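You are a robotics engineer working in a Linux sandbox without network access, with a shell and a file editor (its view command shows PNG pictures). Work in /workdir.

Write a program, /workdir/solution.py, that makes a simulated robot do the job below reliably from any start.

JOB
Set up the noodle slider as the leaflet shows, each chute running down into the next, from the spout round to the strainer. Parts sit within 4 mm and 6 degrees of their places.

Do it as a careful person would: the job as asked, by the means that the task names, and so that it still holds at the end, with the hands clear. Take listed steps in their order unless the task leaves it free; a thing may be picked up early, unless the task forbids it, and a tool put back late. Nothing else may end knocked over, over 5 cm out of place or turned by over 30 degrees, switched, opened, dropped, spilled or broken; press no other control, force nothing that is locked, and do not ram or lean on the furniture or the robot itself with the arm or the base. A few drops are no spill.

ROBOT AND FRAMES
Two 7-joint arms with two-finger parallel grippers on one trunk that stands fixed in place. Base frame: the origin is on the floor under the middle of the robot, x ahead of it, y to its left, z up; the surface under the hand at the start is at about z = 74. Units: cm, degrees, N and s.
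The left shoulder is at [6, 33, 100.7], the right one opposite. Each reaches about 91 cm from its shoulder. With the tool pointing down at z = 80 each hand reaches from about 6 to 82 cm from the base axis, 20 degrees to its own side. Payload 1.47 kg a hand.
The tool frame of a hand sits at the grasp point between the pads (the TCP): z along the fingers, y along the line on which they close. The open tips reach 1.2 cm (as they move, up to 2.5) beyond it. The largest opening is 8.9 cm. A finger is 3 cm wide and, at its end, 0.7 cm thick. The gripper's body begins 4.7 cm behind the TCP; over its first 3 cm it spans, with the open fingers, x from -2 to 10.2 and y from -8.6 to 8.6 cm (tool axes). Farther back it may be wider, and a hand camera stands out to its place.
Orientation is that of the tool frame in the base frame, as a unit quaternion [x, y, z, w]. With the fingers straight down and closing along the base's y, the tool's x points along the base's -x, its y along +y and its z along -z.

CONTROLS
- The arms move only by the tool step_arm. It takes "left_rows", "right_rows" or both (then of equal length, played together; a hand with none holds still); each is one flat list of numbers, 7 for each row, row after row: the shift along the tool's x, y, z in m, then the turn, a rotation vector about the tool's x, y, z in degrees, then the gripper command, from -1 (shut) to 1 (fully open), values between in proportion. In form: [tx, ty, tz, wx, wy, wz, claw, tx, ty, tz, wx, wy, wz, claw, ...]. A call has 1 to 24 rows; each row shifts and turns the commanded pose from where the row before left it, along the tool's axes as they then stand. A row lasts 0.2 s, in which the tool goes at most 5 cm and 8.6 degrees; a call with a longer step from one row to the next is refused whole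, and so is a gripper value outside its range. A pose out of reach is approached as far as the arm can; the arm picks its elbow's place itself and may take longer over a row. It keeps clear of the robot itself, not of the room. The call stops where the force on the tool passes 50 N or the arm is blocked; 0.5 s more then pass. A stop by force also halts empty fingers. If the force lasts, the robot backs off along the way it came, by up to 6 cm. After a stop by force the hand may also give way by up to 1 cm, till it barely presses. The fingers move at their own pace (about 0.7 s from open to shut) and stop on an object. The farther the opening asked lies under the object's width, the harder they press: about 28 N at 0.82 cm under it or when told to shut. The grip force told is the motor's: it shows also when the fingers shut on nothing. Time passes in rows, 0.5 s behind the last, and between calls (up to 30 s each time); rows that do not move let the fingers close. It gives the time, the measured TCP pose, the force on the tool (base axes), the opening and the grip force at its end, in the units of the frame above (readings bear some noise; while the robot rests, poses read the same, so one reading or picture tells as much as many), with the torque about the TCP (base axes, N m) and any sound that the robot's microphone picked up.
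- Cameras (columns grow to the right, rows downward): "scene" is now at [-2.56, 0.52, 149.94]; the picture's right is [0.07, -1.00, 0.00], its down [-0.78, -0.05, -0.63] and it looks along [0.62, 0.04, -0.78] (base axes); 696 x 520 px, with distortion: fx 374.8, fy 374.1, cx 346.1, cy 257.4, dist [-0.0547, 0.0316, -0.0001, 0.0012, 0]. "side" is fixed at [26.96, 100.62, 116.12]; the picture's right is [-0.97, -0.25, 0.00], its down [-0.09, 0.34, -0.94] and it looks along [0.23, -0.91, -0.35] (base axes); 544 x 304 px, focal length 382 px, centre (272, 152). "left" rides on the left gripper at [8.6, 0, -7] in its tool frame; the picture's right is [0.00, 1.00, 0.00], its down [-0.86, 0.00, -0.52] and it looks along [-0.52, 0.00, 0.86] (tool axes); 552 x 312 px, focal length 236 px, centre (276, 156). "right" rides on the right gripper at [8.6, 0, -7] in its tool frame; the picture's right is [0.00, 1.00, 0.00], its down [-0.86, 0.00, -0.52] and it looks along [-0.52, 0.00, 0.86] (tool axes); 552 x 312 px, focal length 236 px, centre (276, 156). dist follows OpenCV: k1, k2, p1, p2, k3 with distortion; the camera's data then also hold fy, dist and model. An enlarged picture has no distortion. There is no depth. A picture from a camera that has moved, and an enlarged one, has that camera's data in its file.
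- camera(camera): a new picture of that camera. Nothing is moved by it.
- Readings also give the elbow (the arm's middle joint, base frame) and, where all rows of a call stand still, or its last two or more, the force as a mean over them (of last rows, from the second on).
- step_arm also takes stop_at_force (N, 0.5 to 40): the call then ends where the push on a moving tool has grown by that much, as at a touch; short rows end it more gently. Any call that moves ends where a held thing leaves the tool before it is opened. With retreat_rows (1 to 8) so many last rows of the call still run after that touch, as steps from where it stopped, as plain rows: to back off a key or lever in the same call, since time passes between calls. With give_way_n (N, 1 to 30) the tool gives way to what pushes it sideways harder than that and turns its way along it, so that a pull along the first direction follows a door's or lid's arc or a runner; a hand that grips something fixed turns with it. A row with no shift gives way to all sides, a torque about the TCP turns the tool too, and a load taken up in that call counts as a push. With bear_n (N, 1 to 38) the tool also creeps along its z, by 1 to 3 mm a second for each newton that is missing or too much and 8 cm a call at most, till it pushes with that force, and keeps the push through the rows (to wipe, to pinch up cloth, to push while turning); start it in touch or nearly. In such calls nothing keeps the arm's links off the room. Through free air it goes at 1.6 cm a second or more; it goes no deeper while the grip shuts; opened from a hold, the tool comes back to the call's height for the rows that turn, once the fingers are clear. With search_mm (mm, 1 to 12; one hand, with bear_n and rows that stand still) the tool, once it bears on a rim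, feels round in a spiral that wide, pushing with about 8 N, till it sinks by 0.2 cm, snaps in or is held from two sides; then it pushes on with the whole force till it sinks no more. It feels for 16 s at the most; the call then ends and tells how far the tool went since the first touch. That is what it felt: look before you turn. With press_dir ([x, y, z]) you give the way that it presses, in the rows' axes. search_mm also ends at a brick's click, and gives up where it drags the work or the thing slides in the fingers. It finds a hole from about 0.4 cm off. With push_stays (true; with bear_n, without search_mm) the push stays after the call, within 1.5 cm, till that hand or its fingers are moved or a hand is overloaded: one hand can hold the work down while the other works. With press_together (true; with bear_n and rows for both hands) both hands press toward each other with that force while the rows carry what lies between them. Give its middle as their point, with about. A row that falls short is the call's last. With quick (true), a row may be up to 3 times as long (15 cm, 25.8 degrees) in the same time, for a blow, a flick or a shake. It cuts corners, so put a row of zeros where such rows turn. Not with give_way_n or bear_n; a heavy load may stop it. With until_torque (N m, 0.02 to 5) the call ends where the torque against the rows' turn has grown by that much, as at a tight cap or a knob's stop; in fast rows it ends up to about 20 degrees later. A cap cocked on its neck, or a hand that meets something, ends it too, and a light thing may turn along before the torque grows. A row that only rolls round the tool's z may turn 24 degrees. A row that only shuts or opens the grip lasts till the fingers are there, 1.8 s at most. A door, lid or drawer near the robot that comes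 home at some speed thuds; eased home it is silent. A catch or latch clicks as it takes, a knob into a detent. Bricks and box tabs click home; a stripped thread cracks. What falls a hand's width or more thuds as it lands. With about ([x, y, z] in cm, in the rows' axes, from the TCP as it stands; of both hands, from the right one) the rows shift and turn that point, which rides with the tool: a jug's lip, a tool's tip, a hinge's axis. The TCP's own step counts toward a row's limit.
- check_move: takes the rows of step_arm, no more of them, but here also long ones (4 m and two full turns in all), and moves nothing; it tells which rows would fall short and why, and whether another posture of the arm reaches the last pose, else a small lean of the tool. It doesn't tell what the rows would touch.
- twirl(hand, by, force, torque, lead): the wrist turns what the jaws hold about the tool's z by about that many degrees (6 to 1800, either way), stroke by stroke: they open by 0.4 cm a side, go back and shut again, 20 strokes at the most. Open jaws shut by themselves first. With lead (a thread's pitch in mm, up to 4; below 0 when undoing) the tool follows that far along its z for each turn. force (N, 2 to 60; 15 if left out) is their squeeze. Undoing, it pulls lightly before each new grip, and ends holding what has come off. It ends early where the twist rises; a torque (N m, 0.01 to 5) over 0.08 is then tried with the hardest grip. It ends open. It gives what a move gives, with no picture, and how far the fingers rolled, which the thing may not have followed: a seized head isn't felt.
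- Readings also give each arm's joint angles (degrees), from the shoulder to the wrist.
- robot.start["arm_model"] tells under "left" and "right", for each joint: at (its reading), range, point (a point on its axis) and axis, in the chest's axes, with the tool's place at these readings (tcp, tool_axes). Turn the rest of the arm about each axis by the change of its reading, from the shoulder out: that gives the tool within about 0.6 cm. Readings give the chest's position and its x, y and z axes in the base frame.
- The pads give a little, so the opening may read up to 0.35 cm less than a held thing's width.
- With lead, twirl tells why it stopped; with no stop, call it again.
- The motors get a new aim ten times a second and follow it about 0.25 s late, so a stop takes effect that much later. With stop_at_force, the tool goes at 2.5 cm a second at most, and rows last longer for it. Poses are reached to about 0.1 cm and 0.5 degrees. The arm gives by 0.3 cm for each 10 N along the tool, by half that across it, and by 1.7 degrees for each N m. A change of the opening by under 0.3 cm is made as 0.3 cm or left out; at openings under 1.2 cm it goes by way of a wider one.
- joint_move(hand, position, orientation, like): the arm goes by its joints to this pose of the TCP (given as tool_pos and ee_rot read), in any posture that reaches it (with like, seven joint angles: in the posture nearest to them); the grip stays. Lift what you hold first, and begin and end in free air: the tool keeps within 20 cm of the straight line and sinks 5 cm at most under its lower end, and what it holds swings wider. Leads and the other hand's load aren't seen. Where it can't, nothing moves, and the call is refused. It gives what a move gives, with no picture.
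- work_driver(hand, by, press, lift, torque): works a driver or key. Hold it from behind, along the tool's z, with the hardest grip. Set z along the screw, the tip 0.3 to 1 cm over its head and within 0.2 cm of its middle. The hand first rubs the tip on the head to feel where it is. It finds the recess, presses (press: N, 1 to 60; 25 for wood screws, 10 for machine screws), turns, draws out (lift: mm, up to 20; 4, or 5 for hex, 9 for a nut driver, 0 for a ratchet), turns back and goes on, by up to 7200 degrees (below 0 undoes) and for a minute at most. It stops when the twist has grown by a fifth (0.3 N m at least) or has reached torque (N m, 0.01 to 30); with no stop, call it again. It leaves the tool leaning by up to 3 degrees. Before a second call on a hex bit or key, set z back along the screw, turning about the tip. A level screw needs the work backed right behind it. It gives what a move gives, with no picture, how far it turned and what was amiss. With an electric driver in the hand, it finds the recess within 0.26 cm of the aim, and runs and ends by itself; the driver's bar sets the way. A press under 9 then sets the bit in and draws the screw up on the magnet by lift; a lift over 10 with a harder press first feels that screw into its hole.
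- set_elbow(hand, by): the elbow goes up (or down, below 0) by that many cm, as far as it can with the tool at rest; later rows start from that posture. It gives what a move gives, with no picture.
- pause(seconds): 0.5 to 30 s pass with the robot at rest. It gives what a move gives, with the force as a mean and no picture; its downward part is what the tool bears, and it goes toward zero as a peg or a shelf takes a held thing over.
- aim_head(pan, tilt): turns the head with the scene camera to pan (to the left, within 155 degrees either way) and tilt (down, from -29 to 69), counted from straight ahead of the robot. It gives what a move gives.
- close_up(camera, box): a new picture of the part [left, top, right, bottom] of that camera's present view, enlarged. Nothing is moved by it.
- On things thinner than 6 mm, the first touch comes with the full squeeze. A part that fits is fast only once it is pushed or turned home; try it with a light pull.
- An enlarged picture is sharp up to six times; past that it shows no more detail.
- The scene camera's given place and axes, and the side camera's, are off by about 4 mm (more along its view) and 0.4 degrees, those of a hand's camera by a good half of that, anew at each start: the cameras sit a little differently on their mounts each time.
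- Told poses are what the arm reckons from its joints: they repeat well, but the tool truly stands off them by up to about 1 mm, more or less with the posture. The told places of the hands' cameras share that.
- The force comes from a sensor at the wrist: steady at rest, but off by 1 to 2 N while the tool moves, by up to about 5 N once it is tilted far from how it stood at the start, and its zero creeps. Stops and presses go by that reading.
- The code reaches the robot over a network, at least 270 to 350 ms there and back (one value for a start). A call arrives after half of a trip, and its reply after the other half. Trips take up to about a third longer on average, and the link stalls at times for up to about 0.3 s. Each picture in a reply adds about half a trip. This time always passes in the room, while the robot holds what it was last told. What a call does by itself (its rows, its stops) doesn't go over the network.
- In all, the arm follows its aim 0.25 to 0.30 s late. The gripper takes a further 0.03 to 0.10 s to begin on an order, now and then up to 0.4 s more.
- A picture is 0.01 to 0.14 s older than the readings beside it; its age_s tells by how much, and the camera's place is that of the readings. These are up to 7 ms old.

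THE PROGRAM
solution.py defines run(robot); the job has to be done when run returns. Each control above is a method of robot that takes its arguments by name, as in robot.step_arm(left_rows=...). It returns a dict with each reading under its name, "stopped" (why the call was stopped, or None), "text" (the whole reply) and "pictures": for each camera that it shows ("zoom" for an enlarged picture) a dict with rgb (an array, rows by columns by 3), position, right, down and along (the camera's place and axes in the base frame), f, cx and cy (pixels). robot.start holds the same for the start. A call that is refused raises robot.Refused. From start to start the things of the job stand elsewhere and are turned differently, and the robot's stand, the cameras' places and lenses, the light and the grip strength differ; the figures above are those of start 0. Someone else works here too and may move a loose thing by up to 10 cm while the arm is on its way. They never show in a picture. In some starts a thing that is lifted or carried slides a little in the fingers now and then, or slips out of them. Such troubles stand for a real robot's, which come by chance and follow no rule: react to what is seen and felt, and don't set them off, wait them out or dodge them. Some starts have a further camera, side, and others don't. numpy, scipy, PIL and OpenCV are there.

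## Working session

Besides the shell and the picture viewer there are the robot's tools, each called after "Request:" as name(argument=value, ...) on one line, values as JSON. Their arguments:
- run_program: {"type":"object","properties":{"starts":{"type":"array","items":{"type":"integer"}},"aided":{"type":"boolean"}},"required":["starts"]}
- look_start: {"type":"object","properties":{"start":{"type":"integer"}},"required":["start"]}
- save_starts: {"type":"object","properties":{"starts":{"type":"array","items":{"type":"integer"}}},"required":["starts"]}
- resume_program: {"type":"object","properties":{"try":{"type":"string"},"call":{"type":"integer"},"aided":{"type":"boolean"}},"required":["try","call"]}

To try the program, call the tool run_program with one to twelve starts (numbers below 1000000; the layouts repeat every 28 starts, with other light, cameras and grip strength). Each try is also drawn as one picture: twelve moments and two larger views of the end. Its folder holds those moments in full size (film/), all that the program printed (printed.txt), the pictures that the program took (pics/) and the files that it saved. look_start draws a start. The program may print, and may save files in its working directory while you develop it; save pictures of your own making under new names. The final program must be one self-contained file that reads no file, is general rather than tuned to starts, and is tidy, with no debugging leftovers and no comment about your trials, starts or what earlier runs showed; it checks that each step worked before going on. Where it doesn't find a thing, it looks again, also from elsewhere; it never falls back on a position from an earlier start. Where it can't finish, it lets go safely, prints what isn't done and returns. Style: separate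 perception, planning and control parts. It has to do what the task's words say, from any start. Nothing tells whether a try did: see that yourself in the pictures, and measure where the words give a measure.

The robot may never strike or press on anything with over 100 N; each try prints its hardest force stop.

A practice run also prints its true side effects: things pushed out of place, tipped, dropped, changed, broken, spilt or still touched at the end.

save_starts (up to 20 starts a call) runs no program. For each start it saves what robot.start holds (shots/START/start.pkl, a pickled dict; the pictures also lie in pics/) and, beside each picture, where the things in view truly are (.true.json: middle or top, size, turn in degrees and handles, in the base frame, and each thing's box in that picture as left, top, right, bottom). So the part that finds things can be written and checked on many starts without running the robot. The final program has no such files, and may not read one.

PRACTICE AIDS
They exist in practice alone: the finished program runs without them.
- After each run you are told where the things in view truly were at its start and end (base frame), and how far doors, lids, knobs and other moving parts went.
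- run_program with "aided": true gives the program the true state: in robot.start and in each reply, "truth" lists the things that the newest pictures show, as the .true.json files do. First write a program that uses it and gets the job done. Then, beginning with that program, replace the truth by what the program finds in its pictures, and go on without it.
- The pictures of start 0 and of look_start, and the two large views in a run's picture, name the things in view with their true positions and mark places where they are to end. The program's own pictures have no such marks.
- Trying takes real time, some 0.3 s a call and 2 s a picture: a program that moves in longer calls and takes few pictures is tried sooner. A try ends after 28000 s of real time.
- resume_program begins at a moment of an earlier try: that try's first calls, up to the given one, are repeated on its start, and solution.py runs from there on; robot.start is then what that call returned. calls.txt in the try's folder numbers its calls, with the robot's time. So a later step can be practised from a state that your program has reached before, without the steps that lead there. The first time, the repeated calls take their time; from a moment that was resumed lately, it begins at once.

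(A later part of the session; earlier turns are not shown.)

```bash
cd /workdir && cat src/30_perception.py
```

```text
# ---------------------------------------------------------------- perception

# A tone is log(red / green), log(blue / green) and log brightness; these count from the table's.
TABLE_TONE = np.array([0.26, -0.36, 4.35])
PALETTE = [(WOOD, 0.0, 0.0, 0.0), (WOOD, -0.12, 0.16, 0.25), (BEECH, -0.08, -0.02, 0.48),
           (BLUE, -0.49, 0.43, 0.5), (GREEN, -0.55, -0.40, -0.25), (PALE, -0.26, -0.04, 0.45),
           (RED, 0.70, 0.12, -0.95), (YELLOW, -0.02, -0.60, -0.1), (GREY, -0.26, 0.32, -0.1),
           (WHITE, -0.23, 0.26, 0.6), (DARK, -0.18, 0.24, -1.15), (TEAL, -1.25, 0.30, -0.25)]
PLATE_CAST = np.array([-0.47, 0.415])
NOTHING = -1


def tone_of(rgb):
    logs = np.log(np.maximum(rgb, 0) + 8)
    return np.stack([logs[..., 0] - logs[..., 1], logs[..., 2] - logs[..., 1], logs.mean(-1)], -1)


def table_tone(rgb, expected):
    """The table's tone in a picture, or the expected one where little of the table shows."""
    tones = tone_of(rgb[::4, ::4].astype(np.float32)).reshape(-1, 3)
    found = np.array(expected, float)
    for width in (0.16, 0.1):
        alike = np.linalg.norm(tones[:, :2] - found[:2], axis=1) < width
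        if alike.mean() < 0.08:
            return np.array(expected, float)
        found = np.median(tones[alike], axis=0)
    return found


def camera_pose(picture):
    axes = np.column_stack([picture["right"], picture["down"], picture["along"]])
    left, _, right = np.linalg.svd(axes)
    return make_pose(picture["position"], left @ right)


class View:
    """A picture without distortion, the pose of its camera and the table's tone in it."""

    def __init__(self, picture, pose, tone):
        self.rgb = np.asarray(picture["rgb"], np.float32)
        self.focal, self.middle = picture["f"], np.array([picture["cx"], picture["cy"]]) - 0.5
        self.size = np.array(self.rgb.shape[1::-1])
        self.pose, self.tone = pose, tone
        self.screens = []         # (shape, pose) of the fingers and what they held at the time

    def hiders(self, shape, others):
        """What may hide the shape, in the camera's frame."""
        to_camera = invert(self.pose)
        return [(s, to_camera @ p) for s, p in (*others, *(screen for screen in self.screens if screen[0] is not shape))]

    def pixels(self, local):
        return self.middle + self.focal * local[..., :2] / np.maximum(local[..., 2:], 0.5)

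    def project(self, points):
        return self.pixels(apply(invert(self.pose), points))

    def rays(self, pixels):
        flat = (np.asarray(pixels, float) - self.middle) / self.focal
        return np.concatenate([flat, np.ones_like(flat[..., :1])], -1)

    def on_level(self, pixels, z):
        """Where the rays through these pixels meet the level plane at z."""
        ways = self.rays(pixels) @ self.pose[:3, :3].T
        return self.pose[:3, 3] + ways * (z - self.pose[2, 3]) / np.minimum(ways[..., 2:], -1e-3)

    def shows(self, pixels, border=3):
        return np.all((pixels >= border) & (pixels <= self.size - 1 - border), axis=-1)

    def likeness(self, rgb, spread=0.08, shade=0.5):
        """How like each colour of the palette these pixel values are, from 0 to 1."""
        tones = tone_of(rgb)
        width = spread ** 2 + (2.2 * np.exp(-tones[..., 2])) ** 2
        tones = tones - self.tone.astype(np.float32)
        result = np.zeros((TEAL + 1,) + width.shape, np.float32)
        for colour, red, blue, light in PALETTE:
            off = ((tones[..., 0] - red) ** 2 + (tones[..., 1] - blue) ** 2)
            off = off / (width + 0.06 * (red ** 2 + blue ** 2) * (colour in (GREEN, RED, YELLOW, TEAL)))
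            result[colour] = np.maximum(result[colour], np.exp(-0.5 * (off + ((tones[..., 2] - light) / shade) ** 2)))
        return result

    def chance(self, colours, scale):
        """For each pixel of the scaled picture, the chance that it has one of these colours."""
        small = cv2.resize(self.rgb, None, fx=scale, fy=scale, interpolation=cv2.INTER_AREA)
        likeness = self.likeness(small)
        return likeness[list(colours)].sum(0) / (likeness.sum(0) + 1e-3)

    def print_chance(self, scale):
        """The same for printed paper, which is white with fine dark lines all over."""
        grey, white = self.rgb.mean(2), cv2.blur(self.chance([WHITE], 1.0), (5, 5))
        lines = cv2.morphologyEx(grey, cv2.MORPH_BLACKHAT, np.ones((5, 5))) > 0.15 * (grey + 20)
        chance = np.minimum(cv2.blur(lines.astype(np.float32), (9, 9)) / 0.15, 1) * np.minimum(white / 0.4, 1)
        return cv2.resize(chance, None, fx=scale, fy=scale, interpolation=cv2.INTER_AREA)


def cast_rays(rays, bodies):
    """Depth and colour of what each ray meets first; bodies are (shape, pose in the camera's frame)."""
    nearness, colours = np.zeros(len(rays)), np.full(len(rays), NOTHING)
    ways = unit(rays)
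    for shape, pose in bodies:
        centre = apply(pose, shape.centre)
        near = np.nonzero(centre @ centre - np.maximum(ways @ centre, 0) ** 2 < shape.radius ** 2)[0]
        if not len(near):
            continue
        facing = np.nonzero(shape.normals @ invert(pose)[:3, 3] > shape.offsets + 1e-4)[0]
        triangles = apply(pose, shape.corners)[shape.faces[facing]].transpose(0, 2, 1)
        solid = np.abs(np.linalg.det(triangles)) > 1e-9
        if not solid.any():
            continue
        inverses = np.linalg.inv(triangles[solid]).astype(np.float32)
        a, b, c = (rays[near].astype(np.float32) @ inverses[:, k].T for k in range(3))
        hits = (a + b + c) * (np.minimum(np.minimum(a, b), c) >= -1e-6)
        first = hits.argmax(1)
        found = hits[np.arange(len(near)), first]
        closer = found > nearness[near]
        nearness[near[closer]] = found[closer]
        colours[near[closer]] = shape.colours[facing[solid][first[closer]]]
    return 1 / np.maximum(nearness, 1e-6), colours


def visible_edges(view, shape, pose, others, most=450):
    """Points on the shape's edges in view, their normals in the picture and the colours on both sides."""
    local = invert(view.pose) @ pose
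    front = (shape.normals @ invert(local)[:3, 3] > shape.offsets)[shape.edge_faces]
    edges = shape.edges[(front[:, 0] != front[:, 1]) | (shape.creases & front.any(1))]
    ends = apply(local, shape.corners)[edges]
    ahead = ends[..., 2].min(1) > 1
    edges, ends = edges[ahead], ends[ahead]
    spans = np.diff(view.pixels(ends), axis=1)[:, 0]
    lengths = np.linalg.norm(spans, axis=1)
    marks = np.concatenate([[0], np.cumsum(lengths)])
    at = np.arange(1.5, marks[-1], 3.0)
    k = np.searchsorted(marks, at) - 1
    share = (at - marks[k]) / lengths[k]
    share = (share * ends[k, 0, 2] / (share * ends[k, 0, 2] + (1 - share) * ends[k, 1, 2]))[:, None]
    points = shape.corners[edges[k, 0]] * (1 - share) + shape.corners[edges[k, 1]] * share
    keep = np.nonzero(view.shows(view.pixels(apply(local, points))))[0]
    keep = keep[::1 + len(keep) // (2 * most)]
    points, normals = points[keep], unit(spans[k[keep]])[:, ::-1] * (-1, 1)
    seen = apply(local, points)
    pixels = view.pixels(seen)
    rays = view.rays(np.concatenate([pixels, pixels - 1.7 * normals, pixels + 1.7 * normals]))
    depths, colours = cast_rays(rays, [(shape, local), *view.hiders(shape, others)])
    free = depths[:len(seen)] > seen[:, 2] - 0.06
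    return points[free], normals[free], colours.reshape(3, -1)[1:, free]


def edge_candidates(view, pixels, normals, sides, reach, count=4):
    """Offsets along each normal at which the picture has an edge, and how well each suits the colours."""
    half = int(reach) + 4
    steps = np.arange(-half, half + 0.25, 0.5)
    profile = 0
    for aside in (-1.2, 0, 1.2):
        grid = pixels[:, None] + steps[:, None] * normals[:, None] + aside * normals[:, None, ::-1] * (1, -1)
        grid = grid.astype(np.float32)
        profile += cv2.remap(view.rgb, grid[..., 0], grid[..., 1], cv2.INTER_CUBIC, None, cv2.BORDER_REPLICATE) / 3
    slope = 2 * np.linalg.norm(gaussian_filter1d(profile, 1.4, axis=1, order=1), axis=2)
    peaks = (slope >= np.roll(slope, 1, 1)) & (slope > np.roll(slope, -1, 1)) & (np.abs(steps) <= reach)
    contrast = (slope / (profile.mean(2) + 30)) ** 2
    likeness = view.likeness(gaussian_filter1d(profile, 1.0, axis=1), spread=0.13, shade=0.9)
    rows = np.arange(len(pixels))
    weights = peaks * contrast / (contrast + 0.035 ** 2)
    for own, other, lag in ((sides[0], sides[1], 4), (sides[1], sides[0], -4)):
        suits = np.where((own == NOTHING)[:, None], 1 - 0.75 * likeness[other, rows], 0.15 + 0.85 * likeness[own, rows])
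        weights = weights * np.roll(suits, lag, 1)
    best = np.clip(np.argsort(-weights, axis=1)[:, :count], 1, len(steps) - 2)
    before, top, after = (slope[rows[:, None], best + d] for d in (-1, 0, 1))
    fraction = np.clip(0.5 * (before - after) / np.minimum(before - 2 * top + after, -1e-6), -0.5, 0.5)
    return steps[best] + 0.5 * fraction, weights[rows[:, None], best]


@dataclass
class Fit:
    pose: np.ndarray
    quality: float = 0.0      # the share of the outline that lies on edges of the picture
    support: float = 0.0      # the same for all edges, weighted by how well their colours suit
    firmness: float = 0.0     # the same share in the direction of shift that is confirmed least
    covariance: np.ndarray = None


def align_edges(slopes, offsets, weights, start, widths, tries):
    """The change of the unknowns (each with a unit prior) that brings most points onto candidates."""
    size = len(start)
    spread = np.random.default_rng(0).normal(size=(tries, size)) * np.linspace(0, 1.2, tries)[:, None]
    changes, products = spread, np.einsum("mi,mj->mij", slopes, slopes).reshape(len(slopes), -1)
    trust = min(0.25, 60 / len(slopes))
    for number, width in enumerate(widths):
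        misses = offsets - (changes @ slopes.T)[..., None]
        pull = weights * np.exp(-0.5 * np.minimum((misses / width) ** 2, 40))
        total = pull.sum(2) + 0.06
        if number and number % 3 == 0 and len(changes) > 4:
            scores = trust * np.log(total).sum(1) - 0.5 * np.sum((start + changes) ** 2, axis=1)
            keep = np.argsort(-scores)[:max(4, len(changes) // 2)]
            changes, pull, total = changes[keep], pull[keep], total[keep]
        pull *= (trust / width ** 2 / total)[..., None]
        information = (pull.sum(2) @ products).reshape(-1, size, size) + np.eye(size)
        changes = np.linalg.solve(information, ((pull * offsets).sum(2) @ slopes - start)[..., None])[..., 0]
    best = np.argmax(trust * np.log(total).sum(1) - 0.5 * np.sum((start + changes) ** 2, axis=1))
    return changes[best], information[best]


def fit_pose(views, shape, guess, spread, others=(), axes=None):
    """Fits the shape's edges to the views. spread says how far the guess may be off along and
    about the axes of a frame, by default level ones through the shape's centre."""
    axes = shift(*apply(guess, shape.centre)) if axes is None else axes
    spread, held = np.asarray(spread, float), invert(axes) @ guess

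    def pose_at(unknowns):
        return axes @ nudged(np.eye(4), unknowns * spread) @ held

    unknowns = np.zeros(6)
    for stage, limit in enumerate((45, 7, 3)):
        pose, found = pose_at(unknowns), []
        for view in views:
            points, normals, sides = visible_edges(view, shape, pose, others)
            if len(points) < 3:
                continue
            pixels = view.project(apply(pose, points))
            slopes = np.stack([np.sum((view.project(apply(pose_at(unknowns + step), points)) - pixels) * normals, 1)
                               for step in 0.01 * np.eye(6)], 1) * 100
            reach = np.clip(2.2 * np.percentile(np.linalg.norm(slopes, axis=1), 80), 3, limit)
            found.append((slopes, *edge_candidates(view, pixels, normals, sides, reach), sides[0] != sides[1],
                          np.full(len(points), reach)))
        if sum(len(f[0]) for f in found) < 15:
            return Fit(guess)
        slopes, offsets, weights, outline, reach = map(np.concatenate, zip(*found))
        widths = np.geomspace(max(reach.mean() / 4, 0.8), 0.8 if stage == 0 else 0.55, 13 if stage == 0 else 7)
        change, information = align_edges(slopes, offsets, weights, unknowns, widths, 32 if stage == 0 else 1)
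        unknowns = unknowns + change
    match = np.max(weights * np.exp(-0.5 * ((offsets - (slopes @ change)[:, None]) / 0.9) ** 2), axis=1)
    if outline.sum() < 10:
        return Fit(guess)
    good, shifts = np.minimum(match[outline] / 0.25, 1), slopes[outline, :3] / spread[:3]
    firmness = eigvalsh(shifts.T * good @ shifts, shifts.T @ shifts + 1e-3 * np.eye(3))[0]
    return Fit(pose_at(unknowns), good.mean(), match.mean(), firmness, np.linalg.inv(information) * np.outer(spread, spread))


def draw_outline(canvas, view, shape, pose, scale, origin=(0, 0)):
    for hull in shape.hulls:
        pixels = (view.project(apply(pose, hull)) + 0.5) * scale - 0.5 - origin
        corners = np.round(np.clip(pixels, -4000, 4000) * 8).astype(np.int32)
        cv2.fillConvexPoly(canvas, cv2.convexHull(corners), 1, cv2.LINE_8, 3)
    return canvas


def match_outline(view, kind, attitudes, level, region, explained):
    """Places where the shape, standing on the level in one of the attitudes, covers a patch of its
    own colours. Gives (score, pose), best first; region(point) says where it may stand."""
    shape, tile, margin = kind.shape, 24, 100
    distance = np.linalg.norm(view.on_level(view.size / 2, level) - view.pose[:3, 3])
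    scale = min(1.0, distance / view.focal / max(0.16, shape.radius / 30))
    chance = view.print_chance(scale) if kind is LEAFLET else view.chance(set(shape.colours) - {DARK}, scale)
    hidden = np.zeros(chance.shape, np.uint8)
    for other, pose in (*explained, *view.screens):
        draw_outline(hidden, view, other, pose, scale)
    hidden = cv2.dilate(hidden, np.ones((2, 2))) > 0
    evidence = np.pad(chance * ~hidden, margin)
    chance = np.pad(np.where(hidden, np.float32(0.4), chance), margin, constant_values=0.4)
    found = []
    for top, left in itertools.product(range(0, hidden.shape[0], tile), range(0, hidden.shape[1], tile)):
        middle = (np.array([left, top]) + tile / 2 + 0.5) / scale - 0.5
        if evidence[top + margin - 3:top + margin + tile + 3, left + margin - 3:left + margin + tile + 3].sum() < 15:
            continue
        for attitude in attitudes:
            centre = apply(attitude, shape.centre)
            point = view.on_level(middle, level + centre[2])
            depth = apply(invert(view.pose), point)[2]
            half = int(1.25 * shape.radius * view.focal * scale / max(depth, 1)) + 5
            if half > margin - tile or not region(point):
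                continue
            origin = np.array([left, top]) + tile // 2 - half
            inside = draw_outline(np.zeros((2 * half + 1,) * 2, np.uint8), view, shape,
                                  shift(*(point - centre)) @ attitude, scale, origin)
            band = cv2.dilate(inside, np.ones((7, 7))) - inside
            template = (inside / max(inside.sum(), 1) - 0.8 * band / max(band.sum(), 1)).astype(np.float32)
            window = chance[top + margin - half:, left + margin - half:][:tile + 2 * half, :tile + 2 * half]
            _, score, _, (x, y) = cv2.minMaxLoc(cv2.matchTemplate(window, template, cv2.TM_CCORR))
            if score > 0.25:
                point = view.on_level((np.array([left + x, top + y]) + 0.5) / scale - 0.5, level + centre[2])
                found.append((score, shift(*(point - centre)) @ attitude))
    return sorted(found, key=lambda item: -item[0])



class Silhouette:
    """Where a view has colours of a shape that the known bodies don't account for."""

    def __init__(self, view, shape, others):
        self.view, self.shape, self.scale = view, shape, 280 / view.size[0]
        colours = sorted(set(shape.colours))
        maps = np.stack([view.chance([colour], self.scale) for colour in colours])
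        rows, columns = np.indices(maps.shape[1:])
        pixels = (np.column_stack([columns.ravel(), rows.ravel()]) + 0.5) / self.scale - 0.5
        depths, expected = cast_rays(view.rays(pixels), view.hiders(shape, others))
        explained = cv2.dilate(np.isin(expected, colours).reshape(rows.shape).astype(np.uint8), np.ones((3, 3))) > 0
        values = np.minimum(2.0 * maps.sum(0) + 0.5 * maps - 1, np.where(explained, 0.05, 2))
        self.values = np.stack([cv2.GaussianBlur(value.astype(np.float32), (0, 0), 0.8) for value in values])
        self.depths = depths.reshape(rows.shape)
        self.layers = np.searchsorted(colours, shape.colours[shape.samples[1]])

    def pixels(self, count, random):
        """Pixels drawn from the unexplained patches."""
        weights = np.maximum(cv2.blur(self.values.max(0), (3, 3)), 0).astype(float) ** 2 + 1e-9
        rows, columns = np.unravel_index(random.choice(weights.size, count, p=weights.ravel() / weights.sum()), weights.shape)
        return (np.column_stack([columns, rows]) + 0.5) / self.scale - 0.5

    def scores(self, rotations, positions):
        """How much of these patches, less how much else, the shape covers in each of many poses."""
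        points, faces = self.shape.samples
        to_camera = invert(self.view.pose).astype(np.float32)
        turned = (to_camera[:3, :3] @ rotations).transpose(0, 2, 1)
        local = points.astype(np.float32) @ turned + apply(to_camera, positions).astype(np.float32)[:, None]
        facing = np.maximum(-np.sum(self.shape.normals[faces].astype(np.float32) @ turned * local, 2), 0)
        columns, rows = ((self.view.pixels(local) + 0.5) * self.scale).astype(int).transpose(2, 0, 1)
        inside = (rows > 0) & (rows < self.depths.shape[0]) & (columns > 0) & (columns < self.depths.shape[1])
        rows, columns = rows * inside, columns * inside
        shown = inside & (local[..., 2] < self.depths[rows, columns] + 0.4)
        return 4 * np.mean(facing / np.maximum(local[..., 2], 1) * shown * self.values[self.layers, rows, columns], 1)


def match_silhouettes(views, shape, others, table, region):
    """Poses of any attitude in which the shape accounts best for patches of its colours in the views.
    Gives (score, pose), best first; region(points) says where its middle may be."""
    silhouettes, random = [Silhouette(view, shape, others) for view in views], np.random.default_rng(0)
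    spokes = shape.samples[0] - shape.centre

    def judge(rotations, centres):
        matrices = rotations.as_matrix().astype(np.float32)
        centres[:, 2] = np.maximum(centres[:, 2], table - (matrices[:, 2] @ spokes.T).min(1))
        origins = centres - matrices @ shape.centre
        scores = np.mean([silhouette.scores(matrices, origins) for silhouette in silhouettes], axis=0)
        return scores - 0.004 * (centres[:, 2] - table) - 9 * ~region(centres)

    count = 6000 // len(views)
    centres = np.vstack([s.view.on_level(s.pixels(count, random), table + 1 + random.exponential(4, (count, 1))) for s in silhouettes])
    rotations = Rotation.random(len(centres), 0)
    scores = judge(rotations, centres)
    for keep, step in zip(np.geomspace(500, 40, 22).astype(int), np.geomspace(1.0, 0.12, 22)):
        best = np.repeat(np.argsort(-scores)[:keep], 8)
        noise = step * random.normal(size=(len(best), 6)) * np.tile(np.linspace(0, 1.2, 8), keep)[:, None]
        rotations, centres = rotations[best] * Rotation.from_rotvec(0.45 * noise[:, 3:]), centres[best] + noise[:, :3]
        scores = judge(rotations, centres)
        best = 8 * np.arange(keep) + scores.reshape(keep, 8).argmax(1)
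        rotations, centres, scores = rotations[best], centres[best], scores[best]
    return [(scores[k], make_pose(centres[k], rotations[k].as_matrix()) @ shift(*-shape.centre)) for k in np.argsort(-scores)]
```

```bash
cd /workdir && cat src/35_eyes.py src/38_scene.py; cat dbg_a.py debug_tail.py build.sh; ls runs | tail -20
```

```text
def shown_colours(view, shape, pose, others):
    """The share of the shape that the view shows, and the share of that which has the shape's colours."""
    corners = view.project(apply(pose, shape.corners))
    grid = np.linspace(corners.min(0), corners.max(0), 28)
    pixels = np.stack(np.meshgrid(grid[:, 0], grid[:, 1]), -1).reshape(-1, 2)
    depths, colours = cast_rays(view.rays(pixels), [(shape, invert(view.pose) @ pose)])
    total = np.sum(colours != NOTHING)
    keep = (colours != NOTHING) & view.shows(pixels)
    pixels, depths = pixels[keep], depths[keep]
    pixels = pixels[cast_rays(view.rays(pixels), view.hiders(shape, others))[0] > depths]
    if len(pixels) < 5:
        return 0.0, 0.0
    columns, rows = np.round(pixels).astype(int).T
    likeness = view.likeness(view.rgb[rows, columns])
    own = set(shape.colours) | ({WHITE, GREY, DARK} if {WHITE, GREY} & set(shape.colours) else set())
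    return len(pixels) / total, np.mean(likeness[list(own)].sum(0) / (likeness.sum(0) + 1e-3))


def coverage(views, shape, pose, others):
    """The same over several views."""
    shown, coloured = np.transpose([shown_colours(view, shape, pose, others) for view in views])
    return shown.max(), np.average(coloured, weights=shown + 1e-9)


def best_fit(views, shape, guesses, spread, others):
    """The best of the fits that start at the guesses; spread counts along and about the shape's own axes."""
    return max((fit_pose(views, shape, guess, spread, others, guess @ shift(*shape.centre)) for guess in guesses),
               key=lambda fit: fit.support)


def credit(views, shape, fit, others):
    """How sure it is, from 0 to 1, that the fitted shape is there. White takes on the colours round it."""
    shown, coloured = coverage(views, shape, fit.pose, others)
    enough = 0.45 if shape.colours[0] == WHITE else 0.7
    return min(fit.quality, 2 * fit.firmness) * min(coloured / enough, 1) if shown > 0.2 else 0.0


def fit_anyhow(views, kind, others, table, region):
    """The best fit of a part that may lie in any attitude, or None if nothing looks like it."""
    shape, guesses = kind.shape, []
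    matches = match_silhouettes(views, shape, others, table, region)
    rolls = [turn(Y, 180)] + ([turn(axis, angle) for axis in (X, Y) for angle in (90, -90)] if kind is PUMP else [])
    for score, match in matches:
        if score > max(0.15, 0.8 * matches[0][0]) and len(guesses) < 8:
            for pose in [match] + [shape.turned(match, roll) for roll in rolls * (kind not in RODS)]:
                if all(distance_between(pose, guess) > 1.5 or angle_between(kind.nearest(pose, guess), guess) > 25 for guess in guesses):
                    guesses.append(pose)
    if not guesses:
        return None
    rough = best_fit(views, shape, guesses, (0.5, 0.5, 0.5, 7, 7, 7), others)
    return best_fit(views, shape, kind.alike(rough.pose), (0.3, 0.3, 0.3, 4, 4, 8), others)


def likely_places(views, kind, level, region, others):
    """Guesses, best first and apart from each other, for a thing that stands on the level."""
    attitudes = [turn(Z, yaw) for yaw in kind.headings]
    matches = [match for view in views for match in match_outline(view, kind, attitudes, level, region, others)]
    centres = []
    for _, pose in sorted(matches, key=lambda match: -match[0]):
        centre = apply(pose, kind.shape.centre)
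        if len(centres) < 4 and all(np.linalg.norm(centre - other) > 0.4 * kind.shape.radius for other in centres):
            centres.append(centre)
            yield pose


def solve_mount(cameras, fits, pose, pose_spread, mount_spread):
    """The camera's error on its mount, and the base's pose, that best explain fits from several camera poses."""
    centre = BASE.shape.centre
    arm_error = np.diag(np.repeat((0.04, 0.06), 3) ** 2)
    whiteners = [np.linalg.cholesky(np.linalg.inv(4 * fit.covariance + arm_error)).T for fit in fits]

    def unpack(unknowns):
        return (nudged(np.eye(4), unknowns[:6] * np.repeat(mount_spread, 3)),
                nudged(pose, unknowns[6:] * pose_spread, centre))

    def misses(unknowns):
        error, base = unpack(unknowns)
        found = [camera @ error @ invert(camera) @ fit.pose for camera, fit in zip(cameras, fits)]
        return np.concatenate([unknowns] + [w @ np.r_[apply(f, centre) - apply(base, centre), rotation_vector(f @ invert(base))]
                                            for w, f in zip(whiteners, found)])

    return unpack(least_squares(misses, np.zeros(12), loss="soft_l1", f_scale=2.0).x)


CAMERA_PITCH = 31.16
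CAMERA_MOUNT = shift(8.6, 0, -7) @ turn(Y, -CAMERA_PITCH) @ turn(Z, 90)


class Eyes:
    """Takes pictures, and keeps what is known of each camera's mount and colours."""

    def __init__(self, link, arms):
        self.link, self.arms = link, arms
        self.lenses, self.errors, self.tones, self.casts = {}, {}, {}, {}
        for camera in ("scene", "left", "right"):
            picture = link.robot.start["pictures"].get(camera) or link.call("camera", camera=camera)["pictures"][camera]
            self.errors[camera], self.tones[camera] = np.eye(4), table_tone(picture["rgb"], TABLE_TONE)
            self.lenses[camera] = View(picture, camera_pose(picture), self.tones[camera])

    def calibrate(self, camera, views, fits, base, base_spread, mount_spread):
        """Corrects the camera's mount by fits of the base, and gives the base's pose. The colour cast is taken
        from the base's plate, which has no sheen as the table has."""
        error, base = solve_mount([view.pose for view in views], fits, base, base_spread, mount_spread)
        plate, colours = BASE.shape.cloud[np.isclose(BASE.shape.cloud[:, 2], PLATE_TOP)], []
        for view, fit in zip(views, fits):
            pixels = view.project(apply(fit.pose, plate))
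            columns, rows = np.round(pixels[view.shows(pixels)]).astype(int).T
            colours.append(view.rgb[rows, columns])
        self.errors[camera] = self.errors[camera] @ error
        self.casts[camera] = np.median(tone_of(np.vstack(colours)), axis=0)[:2] - PLATE_CAST
        return base

    def view(self, camera, box=None):
        whole = box is None
        box = [0, 0, *self.lenses[camera].size] if whole else box
        picture = self.link.call("close_up", camera=camera, box=[int(value) for value in box])["pictures"]["zoom"]
        tone = table_tone(picture["rgb"], self.tones[camera])
        tone[:2] = self.casts.get(camera, tone[:2])
        if whole:
            self.tones[camera], self.lenses[camera].pose = tone, camera_pose(picture)
        view = View(picture, camera_pose(picture) @ self.errors[camera], tone)
        view.screens = [body for arm in self.arms.values() for body in arm.bodies]
        return view

    def view_of(self, camera, point, radius):
        """An enlarged view of the ball round the point."""
        lens = self.lenses[camera]
        if camera in self.arms:
            lens.pose = self.arms[camera].pose @ CAMERA_MOUNT
        local = apply(invert(lens.pose @ self.errors[camera]), point)
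        zoom = np.clip(lens.size[1] / 2 * local[2] / (radius * lens.focal), 1, 5)
        size = np.round(lens.size / zoom)
        corner = np.clip(np.round(lens.pixels(local) - size / 2), 0, lens.size - size)
        return self.view(camera, [*corner, *(corner + size)])

    def views_of(self, camera, kind, pose):
        return [self.view_of(camera, apply(pose, point), radius) for point, radius in kind.marks]

    def tool_in(self, camera, view):
        """The tool's pose as a hand's view tells it, which is finer than the readings."""
        return view.pose @ invert(CAMERA_MOUNT @ self.errors[camera])


TABLE = 74.0


def upright(pose):
    return make_pose(pose[:3, 3]) @ turn(Z, heading(pose[:, 0]))


class Scene:
    """What is known of the things on the table, and how views bring it up to date."""

    def __init__(self, steps):
        self.steps, self.table = steps, TABLE
        self.base, self.holder = Thing("base", BASE), Thing("pillar holder", HOLDER)
        self.fixtures = [self.base, Thing("carton", CARTON), Thing("leaflet", LEAFLET), self.holder]
        self.parts = [Thing("chute" if step.kind is CHUTE else step.name, step.kind)
                      for step in sorted(steps, key=lambda step: (step.kind is not CHUTE, -step.kind.shape.radius))]

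    def placed(self, *but):
        """The things that stand somewhere; a lost one counts as being where it was last seen."""
        return [t for t in self.fixtures + self.parts if t.pose is not None and not t.held_by and t not in but]

    def bodies(self, *but):
        return [thing.body for thing in self.placed(*but) if not thing.lost]

    def loose(self, kind):
        return [part for part in self.parts if part.kind is kind and part.step is None and not part.lost]

    def part_of(self, step):
        return next((part for part in self.parts if part.step is step and not part.lost), None)

    def undone(self):
        return [step for step in self.steps if self.part_of(step) is None]

    def carrier_of(self, step):
        return self.part_of(step.carrier) if step.carrier else self.base

    def place_of(self, step):
        """Where the part has to go: onto its carrier as that stands, turned as the leaflet shows if the play allows."""
        meant, seat = self.base.pose @ step.place, self.carrier_of(step).pose @ step.seat
        twist = wrap(heading(seat[:, 0]) - heading(meant[:, 0]))
        return shift(*seat[:3, 3]) @ turn(Z, twist - np.clip(twist, -1.5, 1.5)) @ make_pose(rotation=meant[:3, :3])

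    def on_table(self, points, margin=0):
        x, y, _ = np.transpose(points)
        if self.base.pose is None:
            return (25 < x) & (x < 80) & (abs(y) < 40)
        return (abs(x - self.base.centre[0] - 10.5) < 36.5 - margin) & (abs(y - self.base.centre[1]) < 75 - margin)

    def update(self, views):
        """Checks the known things in a wide view and the closer ones after it, and searches for the lost."""
        for things in (self.fixtures, self.parts):
            suited = {thing: views[:1] if thing.kind.shape.radius > 17 else views[1:] for thing in things}
            for thing in things:
                if not (thing.lost or thing.held_by):
                    self.review(thing, suited[thing])
            for thing in things:
                if thing.lost and not thing.astray:
                    self.find(thing, suited[thing])

    def rebase(self, pose):
        """Takes the base's pose as the hands' cameras found it; all else is to be found anew from there."""
        error, self.table = pose @ invert(self.base.pose), pose[2, 3]
        for thing in self.placed():
            thing.pose, thing.lost = error @ thing.pose, thing is not self.base

    def review(self, thing, views):
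        shape, others = thing.kind.shape, self.bodies(thing)
        shown, coloured = coverage(views, shape, thing.pose, others)
        if shown < 0.4 or thing.step and coloured > 0.6:
            return
        fit = fit_pose(views, shape, thing.pose, (0.5, 0.5, 0.1, 0.1, 0.1, 2), others)
        if credit(views, shape, fit, others) < thing.kind.credible:
            thing.lost = True
        elif thing.step is None and distance_between(fit.pose, thing.pose) > 0.35:
            self.relocate(thing, fit.pose)

    def relocate(self, thing, pose):
        if thing is self.base and thing.pose is not None:
            for part in self.parts:
                if part.step:
                    part.pose = pose @ invert(thing.pose) @ part.pose
        thing.pose, thing.step, thing.lost = upright(pose) if tilt_of(pose) < 3 else pose, None, False

    def find_seated(self, thing, views):
        """Looks for the thing in the free seats of its kind; tells whether it sits right in one."""
        shape, others = thing.kind.shape, self.bodies()
        for step in self.undone():
            if step.kind is thing.kind and self.base.pose is not None and self.carrier_of(step):
                fit = best_fit(views, shape, [self.place_of(step) @ sag for sag in step.sags], (0.3, 0.3, 0.2, 1, 1, 1), others)
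                if credit(views, shape, fit, others) > 0.6 and self.sits_right(step, fit.pose):
                    thing.pose, thing.step, thing.lost, thing.astray = fit.pose, step, False, False
                    return True
        return False

    def find(self, thing, views):
        """Searches for the thing upright: in its seat, where it was, in the holder, and then all over the table."""
        if self.find_seated(thing, views):
            return
        kind, others = thing.kind, self.bodies()
        hints = [] if thing.pose is None or thing.step else [thing.pose]
        if kind in RODS and not self.holder.lost:
            hints += [self.holder.pose @ hole @ shift(z=-PEG_LENGTH) for hole in HOLDER_HOLES]
        best, slack = (kind.credible, None), 0.5 + kind.shape.radius / 25
        for guess in itertools.chain(hints, likely_places(views, kind, self.table, self.on_table, others)):
            if not self.taken(guess):
                fit = best_fit(views, kind.shape, [guess] if kind in RODS else kind.alike(guess), (slack, slack, 0.1, 0.1, 0.1, 7), others)
                sure = credit(views, kind.shape, fit, others)
                if sure > best[0] and not self.taken(fit.pose):
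                    best = sure, fit.pose
                if best[0] > 0.85:
                    break
        if best[1] is not None:
            self.relocate(thing, best[1])

    def traces_of(self, part, views):
        """Points at which single views have something like the part, the likeliest first."""
        matches = [match_silhouettes([view], part.kind.shape, self.bodies(), self.table, self.on_table)[0] for view in views]
        return [apply(pose, part.kind.shape.centre) for score, pose in sorted(matches, key=lambda match: -match[0]) if score > 0.3]

    def locate(self, part, views):
        """Searches views from several sides for the part in any attitude."""
        if self.find_seated(part, views):
            return
        shape, others = part.kind.shape, self.bodies()
        fit = fit_anyhow(views, part.kind, others, self.table, self.on_table)
        if fit is None or credit(views, shape, fit, others) < 0.5 or self.taken(fit.pose):
            return
        pose = fit.pose
        if part.kind in RODS:
            # Its ends are alike: the foot is the lower one, or else the one nearer to where the foot last was.
            last = pose if part.pose is None else part.pose
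            pose = min((pose, shape.turned(pose, turn(Y, 180))), key=lambda end: distance_between(end, last) - 12 * end[2, 2])
        self.relocate(part, pose)

    def taken(self, pose):
        return any(distance_between(pose, part.pose) < 1.5 for part in self.parts if not (part.lost or part.held_by))

    def sits_right(self, step, pose):
        """Whether a part in this pose is down in its seat and stands as it should."""
        def near(place):
            offset = apply(pose, step.kind.shape.centre) - apply(place, step.kind.shape.centre)
            twist = 0 if step.kind.turns > 4 else abs(wrap(heading(pose[:, 0]) - heading(place[:, 0])))
            return offset[2] < 0.35 and np.linalg.norm(offset[:2]) < 0.55 and tilt_of(invert(place) @ pose) < 3.2 and twist < 5

        return any(near(step.kind.nearest(self.place_of(step) @ sag, pose)) for sag in step.sags)

    def measure(self, thing, views, guesses, spread):
        """Fits the thing to close views; tells whether it is about where it was thought to be."""
        others = self.bodies(thing)
        fit = best_fit(views, thing.kind.shape, guesses, spread, others)
        thing.lost = credit(views, thing.kind.shape, fit, others) < 0.28
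        if not thing.lost:
            thing.pose = thing.kind.nearest(fit.pose, thing.pose)
        return not thing.lost

    def measure_seat(self, step, views, seat):
        """Fits the carrier to close views of the seat; tells whether it is about where it was."""
        carrier = self.carrier_of(step)
        spread = (0.2, 0.2, 0.15, 0.1, 0.1, 0.3 if carrier is self.base else 2)
        fit = fit_pose(views, carrier.kind.shape, carrier.pose, spread, self.bodies(carrier), axes=shift(*seat))
        if min(fit.quality, 2 * fit.firmness) > 0.33:
            carrier.pose = fit.pose
        return carrier.pose is fit.pose

    def measure_hold(self, kind, views, tool, hold):
        """A held part's pose in the tool frame, which may have slid from the given one; None if it doesn't show."""
        others, best = self.bodies(), None
        for slack, slid in ((1, 0), (3, 0), (6, 0), (3, 0.6), (3, 1.2), (3, 1.8), (3, 2.4)):
            spread = slack * np.array([0.15, 0.08, 0.15, 1, 2, 1.5])
            fit = fit_pose(views, kind.shape, shift(z=-slid) @ tool @ hold, spread, others, axes=tool @ shift(z=1.5))
            if best is None or fit.support > 1.1 * best.support:
                best = fit
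        return invert(tool) @ best.pose if credit(views, kind.shape, best, others) > 0.28 else None
_SHAPES = {"base": BASE, "holder": HOLDER, "leaflet": LEAFLET, "carton": CARTON, "riser": RISER, "cup": CUP, "strainer": STRAINER, "pump": PUMP, "chute": CHUTE, "spout": SPOUT, **{f"p{k}": p for k, p in enumerate(PILLARS)}}
def _name(shape):
    for n, k in _SHAPES.items():
        if k.shape is shape: return n
    return round(float(np.abs(shape.corners[:, 1]).min() * 2), 1)
_fit_pose = fit_pose
_last = [None]
def fit_pose(views, shape, guess, spread, others=(), axes=None):
    fit = _fit_pose(views, shape, guess, spread, others, axes)
    fit.record = dict(views=[v.number for v in views], shape=_name(shape), guess=guess, spread=spread, others=[(_name(s), p) for s, p in others],
                      screens=[[(_name(s), p) for s, p in v.screens] for v in views], axes=axes, pose=fit.pose, quality=fit.quality, support=fit.support, firmness=fit.firmness, stage=_stage[-1])
    _LOG.append(("fit", fit.record)); _last[0] = fit
    return fit
_credit = credit
def credit(views, shape, fit, others):
    c = _credit(views, shape, fit, others); _last[0] = fit; fit.record["credit"] = c
    return c
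_stage = [""]
_out = open("detail.txt", "w")
def _say(*a):
    print(*a, file=_out, flush=True)
def _staged(cls, name):
    old = getattr(cls, name)
    def new(self, *a, **k):
        _stage.append(name)
        try: return old(self, *a, **k)
        finally: _stage.pop()
    setattr(cls, name, new)
def _before(cls, name, first):
    old = getattr(cls, name)
    def new(self, *a, **k):
        first(self, *a, **k); return old(self, *a, **k)
    setattr(cls, name, new)
_init = Trouble.__init__
def _trouble(self, text):
    _say("   !! call", _calls[0], text); _init(self, text)
Trouble.__init__ = _trouble
def _delta(a, b): return "d%s r%s" % (b[:3, 3] - a[:3, 3], rotation_vector(b @ invert(a)).round(1))
def _fitline(tag):
    f = _last[0]; r = f.record
    _say("  ", tag, "v", r["views"], "q %.2f f %.2f s %.2f c %.2f" % (f.quality, f.firmness, f.support, r.get("credit", -1)), _delta(r["guess"], f.pose))
_calls = [0]
def _called(self, reply, control, **k):
    _calls[0] += 1
    if reply.get("stopped"): _say("   stop at call", _calls[0], reply["stopped"][:110])
    if control == "set_elbow": _say("   elbow by %.1f" % k["by"], _posture(_job[0].arms[k["hand"]]))
    if "truth" in reply: _LOG.append(("truth", _calls[0], reply["truth"]))
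    if _calls[0] % 100 == 0: _pk.dump(_LOG, open("log.pkl", "wb"))
_wrap(Link, "call", _called)
_job = [None]
_wrap(Job, "__init__", lambda self, r, robot: _job.__setitem__(0, self))
_old_update = Scene.update
def _show(t): return (t.name[:9], *np.round(t.centre, 1).tolist(), round(heading(t.pose[:, 0])), round(tilt_of(t.pose)))
def _update(self, views):
    before = {t: t.pose for t in self.fixtures + self.parts}
    _old_update(self, views)
    _say("   survey v", views[0].number, "lost", [t.name for t in before if t.lost], "changed", [_show(t) for t in before if t.pose is not before[t]])
Scene.update = _update
_wrap(Scene, "review", lambda self, r, thing, views: thing.lost and _fitline("review lost " + thing.name))
_wrap(Scene, "traces_of", lambda self, r, part, views: _say("   traces of", part.name, np.round(r, 1).tolist()))
_wrap(Scene, "locate", lambda self, r, part, views: (_say("   locate v", [v.number for v in views], "LOST" if part.lost else _show(part)), _fitline("  last fit")))
def _cal(self, r):
    _say(*[(c, e[:3, 3], rotation_vector(e)) for c, e in self.eyes.errors.items()], self.scene.base.pose[:3, 3], heading(self.scene.base.pose[:, 0]))
_wrap(Job, "calibrate", _cal)
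_before(Job, "mount", lambda self, step: _say("==", step.name, "call", _calls[0], "t", self.link.readings["clock"]))
_before(Job, "put_down", lambda self, arm: _say("   PUT DOWN call", _calls[0]))
_before(Job, "hand_over", lambda self, arm, step: _say("   HANDOVER call", _calls[0]))
_before(Job, "set_in", lambda self, arm, goal: _say("   set in at", goal[:3, 3], "call", _calls[0]))
_wrap(Planner, "handover", lambda self, h, side, g: h and self.thing.held_by and _say("   meeting", apply(h.pose, self.thing.kind.shape.centre), "cost %.1f" % h.cost, "slants %.0f %.0f" % (180 - tilt_of(h.pose @ g.pose), 180 - tilt_of(h.pose @ h.grasp.pose)), "lean %.0f" % (180 - tilt_of(h.grasp.pose))))
_wrap(Scene, "measure", lambda self, r, *a, **k: _fitline("measure"))
_wrap(Scene, "measure_hold", lambda self, r, kind, views, tool, hold: (_fitline("hold"), r is not None and (distance_between(r, hold) > 0.4 or angle_between(r, hold) > 4) and _say("   HOLD MOVED", _delta(hold, r))))
_wrap(Scene, "measure_seat", lambda self, r, *a, **k: _fitline("seat"))
_wrap(Job, "approach", lambda self, t, *a: _say("   plan", t.side, "cost %.1f gap %.2f w %.2f slant %.0f" % (t.cost, t.room[0], t.grasp.width, 180 - tilt_of(t.tool)), "set by", self.plan.setting.side, _posture(self.arms[t.side])))
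def _posture(arm):
    p = postures(arm.side, arm.pose)
    return "J %s model J7 %.0f elbow off %.0f" % (np.round(arm.link.readings[arm.side + "_joint angles"]).astype(int), p.joints[0, 6], np.linalg.norm(p.links[0, 0] - arm.link.readings[arm.side + "_elbow"]))
_wrap(Job, "let_go", lambda self, r, arm: _say("   left at", _posture(arm)))
_wrap(Arm, "set_opening", lambda self, r, o: _say("   opening %.2f ->" % o, self.width, "F", self.link.readings[self.side + "_contact_force"], "call", _calls[0]))
_wrap(Arm, "feel", lambda self, r, goal, **k: r and _say("   feel", r, _delta(goal, self.pose), "F", self.link.readings[self.side + "_contact_force"], "M", self.link.readings[self.side + "_moment"]))
_trace = []
_wrap(Arm, "lower_onto", lambda self, r, point, goal: (_trace.clear(), _trace.extend([apply(self.pose, point) - goal, round(self.upward_force, 1)])))
_wrap(Arm, "slide", lambda self, r, *a, **k: _trace.append(round(float(self.upward_force), 1)))
_wrap(Arm, "poke", lambda self, r, target, entry, most: _say("   poke", r == 0, "%.2f" % r, apply(self.pose, self.hold[:3, 3]) - target, "<%.1f" % most, *_trace))
def _sits(self, r, step, pose):
    if _stage[-1] != "find":
        place = step.kind.nearest(self.place_of(step) @ step.sags[0], pose)
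        _say("   SITS", r, apply(pose, step.kind.shape.centre) - apply(place, step.kind.shape.centre), rotation_vector(pose @ invert(place)).round(1))
_wrap(Scene, "sits_right", _sits)
for _n in ("review", "find", "locate", "measure", "measure_hold", "measure_seat"): _staged(Scene, _n)
_staged(Job, "calibrate")


# ---- debug hooks (practice only)
import pickle as _pk, time as _tm, traceback as _tb
np.set_printoptions(precision=2, suppress=True, linewidth=200)
_LOG = []
def _wrap(cls, name, after):
    old = getattr(cls, name)
    def new(self, *a, **k):
        r = old(self, *a, **k); after(self, r, *a, **k); return r
    setattr(cls, name, new)
_N = [0]
def _saw(self, view, camera, box=None):
    _N[0] += 1; view.number = _N[0]
    cv2.imwrite(f"v{_N[0]:03d}.png", np.ascontiguousarray(view.rgb[:, :, ::-1]).astype(np.uint8))
    _LOG.append(("view", _N[0], camera, view.focal, view.middle, view.pose, view.tone, self.errors[camera].copy()))
_wrap(Eyes, "view", _saw)
_run = run
def run(robot):
    t = _tm.time()
    try:
        _run(robot)
    except Exception:
        print(_tb.format_exc()[-350:]); _tb.print_exc(file=open("trace.txt", "w"))
    _pk.dump(_LOG, open("log.pkl", "wb"))
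    print("real", round(_tm.time() - t), "cpu", round(_tm.process_time()))
#!/bin/bash
cd /workdir; cat src/*.py > solution.py; for f in "$@"; do cat $f >> solution.py; done; python -c "import solution" && wc -l solution.py
021_start3
021_start4
021_start5
021_start6
021_start7
022_start2
022_start5
023_start0
023_start1
023_start10
023_start11
023_start12
023_start13
023_start3
023_start4
023_start5
023_start7
023_start8
023_start9
024_start4
```

```bash
cd /workdir && tail -90 runs/024_start4/detail.txt | cut -c1-220; cat runs/024_start4/printed.txt | tail -20
```

```text
   survey v 242 lost ['spout'] changed []
   traces of spout [[29.2, 8.9, 75.6], [79.0, 79.3, 79.6]]
   elbow by 2.5 J [-122   45  168  163  -15   41   11] model J7 1 elbow off 5
   locate v [250, 251, 252] ('spout', 29.3, 9.2, 74.9, 48, 96)
     last fit v [250, 251, 252] q 0.99 f 0.98 s 0.68 c 0.99 d[ 0.    0.   -0.02] r[-0.2 -0.3  0. ]
   elbow by 20.7 J [-169   40  148  119  -20   96  -17] model J7 -40 elbow off 14
== spout call 653 t 1824.3
   elbow by 9.8 J [-156   40  168  144   29   69  -86] model J7 -93 elbow off 5
   seat v [253, 254] q 0.96 f 0.95 s 0.58 c -1.00 d[ 0.11  0.11 -0.15] r[-0.1  0.   0.7]
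   elbow by 6.2 J [-169   40  148  119  -20   96  -17] model J7 -40 elbow off 14
   measure v [255, 256] q 0.95 f 0.85 s 0.59 c 0.95 d[-0.24 -0.15 -0.08] r[ 0.6 -0.1 -0.5]
   plan right cost 3.9 gap 0.39 w 1.42 slant 13 set by left J [-44 -16 108 138  18  27   3] model J7 26 elbow off 8
   measure v [257, 258] q 0.92 f 0.86 s 0.47 c 0.92 d[ 0.   -0.02  0.08] r[ 0.3  0.1 -0.1]
   opening 0.00 -> 1.41 F [-0.1, 0.2, 0.4] call 671
   HANDOVER call 672
   hold v [259, 260] q 0.84 f 0.78 s 0.43 c 0.84 d[0.15 0.11 0.1 ] r[ 0.7  1.3 -0.8]
   meeting [41.   32.   83.99] cost 7.7 slants 47 47 lean 24
   elbow by 4.3 J [-99 -43 160  90 -53  19 -30] model J7 -23 elbow off 4
   hold v [261, 262] q 0.79 f 0.60 s 0.53 c 0.79 d[ 0.02 -0.   -0.03] r[-0.1 -0.2  0. ]
   measure v [263, 264] q 0.97 f 0.97 s 0.60 c 0.97 d[-0.06 -0.02 -0.15] r[-0.3  0.2  0.9]
   plan left cost 1.9 gap 0.41 w 2.22 slant 47 set by left J [-156  -40  134   85   33  115   75] model J7 91 elbow off 9
   measure v [265, 266] q 0.94 f 0.87 s 0.50 c 0.94 d[ 0.01 -0.03 -0.  ] r[ 0.5  0.2 -0.7]
   opening 0.00 -> 2.24 F [-3.1, 0.2, 2.1] call 689
   opening 3.01 -> 2.97 F [-0.3, 0.2, 0.2] call 690
   left at J [-87 -32 151 101 -49  20 -32] model J7 -23 elbow off 6
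   !! call 692 the right arm stopped: it fell short
   opening 3.97 -> 3.96 F [-0.1, 0.3, 0.3] call 693
   !! call 694 the right arm stopped: it fell short
   PUT DOWN call 694
   hold v [267, 268] q 0.92 f 0.90 s 0.51 c 0.92 d[ 0.04  0.01 -0.09] r[0.6 0.2 0.6]
   set in at [37.38 33.38 73.99] call 697
   hold v [269, 270] q 0.93 f 0.91 s 0.51 c 0.93 d[ 0.  0. -0.] r[ 0.  -0.1  0. ]
   !! call 700 the left arm stopped: it fell short
   set in at [37.38 38.62 73.99] call 700
   hold v [271, 272] q 0.92 f 0.90 s 0.55 c 0.92 d[-0.01  0.01 -0.  ] r[ 0.1  0.1 -0.1]
   !! call 703 the left arm stopped: it fell short
   feel True d[0.  0.  3.6] r[0. 0. 0.] F [16.5, -4.6, 4.2] M [0.42, 1.84, 0.38]
   opening 3.80 -> 3.85 F [6.8, -1.9, -0.8] call 705
   !! call 706 the left arm stopped: it fell short
   opening 4.85 -> 4.84 F [16.8, 11.5, -17.2] call 707
   elbow by 3.2 J [-160   28  166  146  -12   63   62] model J7 56 elbow off 4
   elbow by 9.2 J [-171   40  150  120  -19   96  -16] model J7 -39 elbow off 14
   elbow by 11.2 J [-169   40  148  119  -20   96  -17] model J7 -39 elbow off 14
   review lost spout v [274, 275, 276] q 0.06 f 0.05 s 0.01 c 0.00 d[-0.21  0.1  -0.  ] r[ 0.  -0.  -0.1]
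   survey v 273 lost ['spout'] changed []
   traces of spout [[79.1, 79.6, 79.8], [32.5, 36.3, 79.4]]
   elbow by 3.6 J [-126   42  152  148  -26   78  -47] model J7 -65 elbow off 11
   elbow by 5.6 J [-173   67  169  165  -15   61   13] model J7 0 elbow off 7
   elbow by 8.1 J [-171   47  144  148  -17   74   90] model J7 65 elbow off 15
   locate v [281, 282, 283] LOST
     last fit v [281, 282, 283] q 0.21 f 0.04 s 0.12 c 0.07 d[-0.03  0.11 -0.16] r[-1.4  1.   0.1]
   elbow by 10.1 J [-141   22  160  134  -16   70  -64] model J7 -71 elbow off 4
   elbow by 3.9 J [-168   43  166  152  -14   49   11] model J7 -1 elbow off 6
   elbow by 3.4 J [-160   28  141  135   -9   68   87] model J7 71 elbow off 9
   locate v [284, 285, 286] LOST
     last fit v [284, 285, 286] q 0.09 f 0.05 s 0.04 c 0.09 d[0.26 0.13 0.02] r[ 1.2  5.4 -3.7]
   elbow by 11.2 J [-158   38  164  159   10   45  -58] model J7 -69 elbow off 5
   locate v [287, 288, 289] ('spout', 34.3, 37.9, 74.9, 46, 95)
     last fit v [287, 288, 289] q 0.99 f 0.97 s 0.72 c 0.99 d[-0.01  0.01  0.01] r[ 0.5  0.3 -0.2]
   elbow by 8.4 J [-171   39  149  119  -19   95  -17] model J7 -39 elbow off 14
== spout call 759 t 2056.1
   seat v [290, 291] q 0.95 f 0.87 s 0.60 c -1.00 d[-0.09 -0.11  0.22] r[ 0.1 -0.  -0.2]
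   elbow by 8.7 J [-173   38  150  119  -18   95  -19] model J7 -40 elbow off 13
   measure v [292, 293] q 0.98 f 0.97 s 0.61 c 0.98 d[-0.14 -0.12 -0.12] r[ 0.8  1.3 -0.4]
   plan left cost 3.1 gap 0.25 w 1.42 slant 18 set by right J [-142   10  123  145    4   54   24] model J7 17 elbow off 4
   stop at call 772 stopped in row 15 (left hand): the force on the tool changed by as much as was asked; the commanded pose now l
   feel True d[0.02 0.02 0.04] r[ 0.  -0.   0.1] F [-0.9, 0.9, 1.2] M [-0.09, -0.17, 0.05]
   opening 0.00 -> 1.41 F [-1.2, 0.6, 0.3] call 774
   HANDOVER call 775
   hold v [294, 295] q 0.88 f 0.82 s 0.47 c 0.88 d[0.05 0.04 0.21] r[-0.2  0.2 -1.2]
   meeting [ 48.   -32.    83.99] cost 6.5 slants 50 50 lean 0
   hold v [296, 297] q 0.87 f 0.76 s 0.48 c 0.87 d[ 0.   -0.02 -0.  ] r[-0.4 -0.   0. ]
   measure v [298, 299] q 0.99 f 0.93 s 0.63 c 0.99 d[0.15 0.08 0.05] r[-0.   0.4  0.8]
   plan right cost 0.4 gap 1.51 w 2.22 slant 50 set by right J [-155  -21  119  123   53   91  104] model J7 113 elbow off 8
   measure v [300, 301] q 0.99 f 0.98 s 0.49 c 0.99 d[0.11 0.04 0.04] r[ 0.3 -0.3  0.2]
   opening 0.00 -> 2.2 F [-0.1, -0.5, 0.4] call 791
   opening 3.01 -> 2.97 F [-1.3, 0.9, 0.0] call 792
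   left at J [-108  -39  148   90   87   46  -11] model J7 -8 elbow off 6
   elbow by 9.1 J [-170   39  149  119  -19   96  -18] model J7 -40 elbow off 14
   set in at [39.04 15.57 98.15] call 796
   hold v [302, 303] q 0.75 f 0.57 s 0.33 c 0.75 d[-0.03  0.1  -0.12] r[-0.4 -0.3  0.4]
   hold v [304, 305] q 0.86 f 0.57 s 0.39 c 0.86 d[-0.04  0.02  0.04] r[-0.5  0.7 -0.4]
   poke True 0.00 [ 0.06  0.12 -0.2 ] <1.5 [ 0.03  0.06 -0.  ] 0.1 0.0 0.1 0.1 0.2 0.1 0.0 0.0 2.8 6.0 8.5 4.5
   hold v [306, 307] q 0.82 f 0.50 s 0.37 c 0.82 d[ 0.   -0.01 -0.01] r[-0.  -0.  -0.1]
   opening 3.80 -> 3.85 F [0.1, -0.4, 0.2] call 826
   left at J [-99 -20 146  77  13  83 -42] model J7 -36 elbow off 4
   measure v [308, 309] q 0.97 f 0.89 s 0.56 c 0.97 d[-0.47 -0.16 -0.19] r[-0.3 -1.9 -0.2]
   SITS True [ 0.13 -0.15 -0.17] [-0.3 -0.1 -0.1]
   elbow by 9.4 J [-174   38  150  120  -18   94  -20] model J7 -40 elbow off 13
   survey v 310 lost [] changed []
At the short pillar: the short pillar isn't where it should be.
At the short pillar: the short pillar isn't where it should be.
At the chute on the tallest pillar: the chute slipped out of the fingers.
At the spout: the spout slipped out of the fingers.
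At the spout: the right arm stopped: it fell short.
The noodle slider is set up.
real 2210 cpu 158
```

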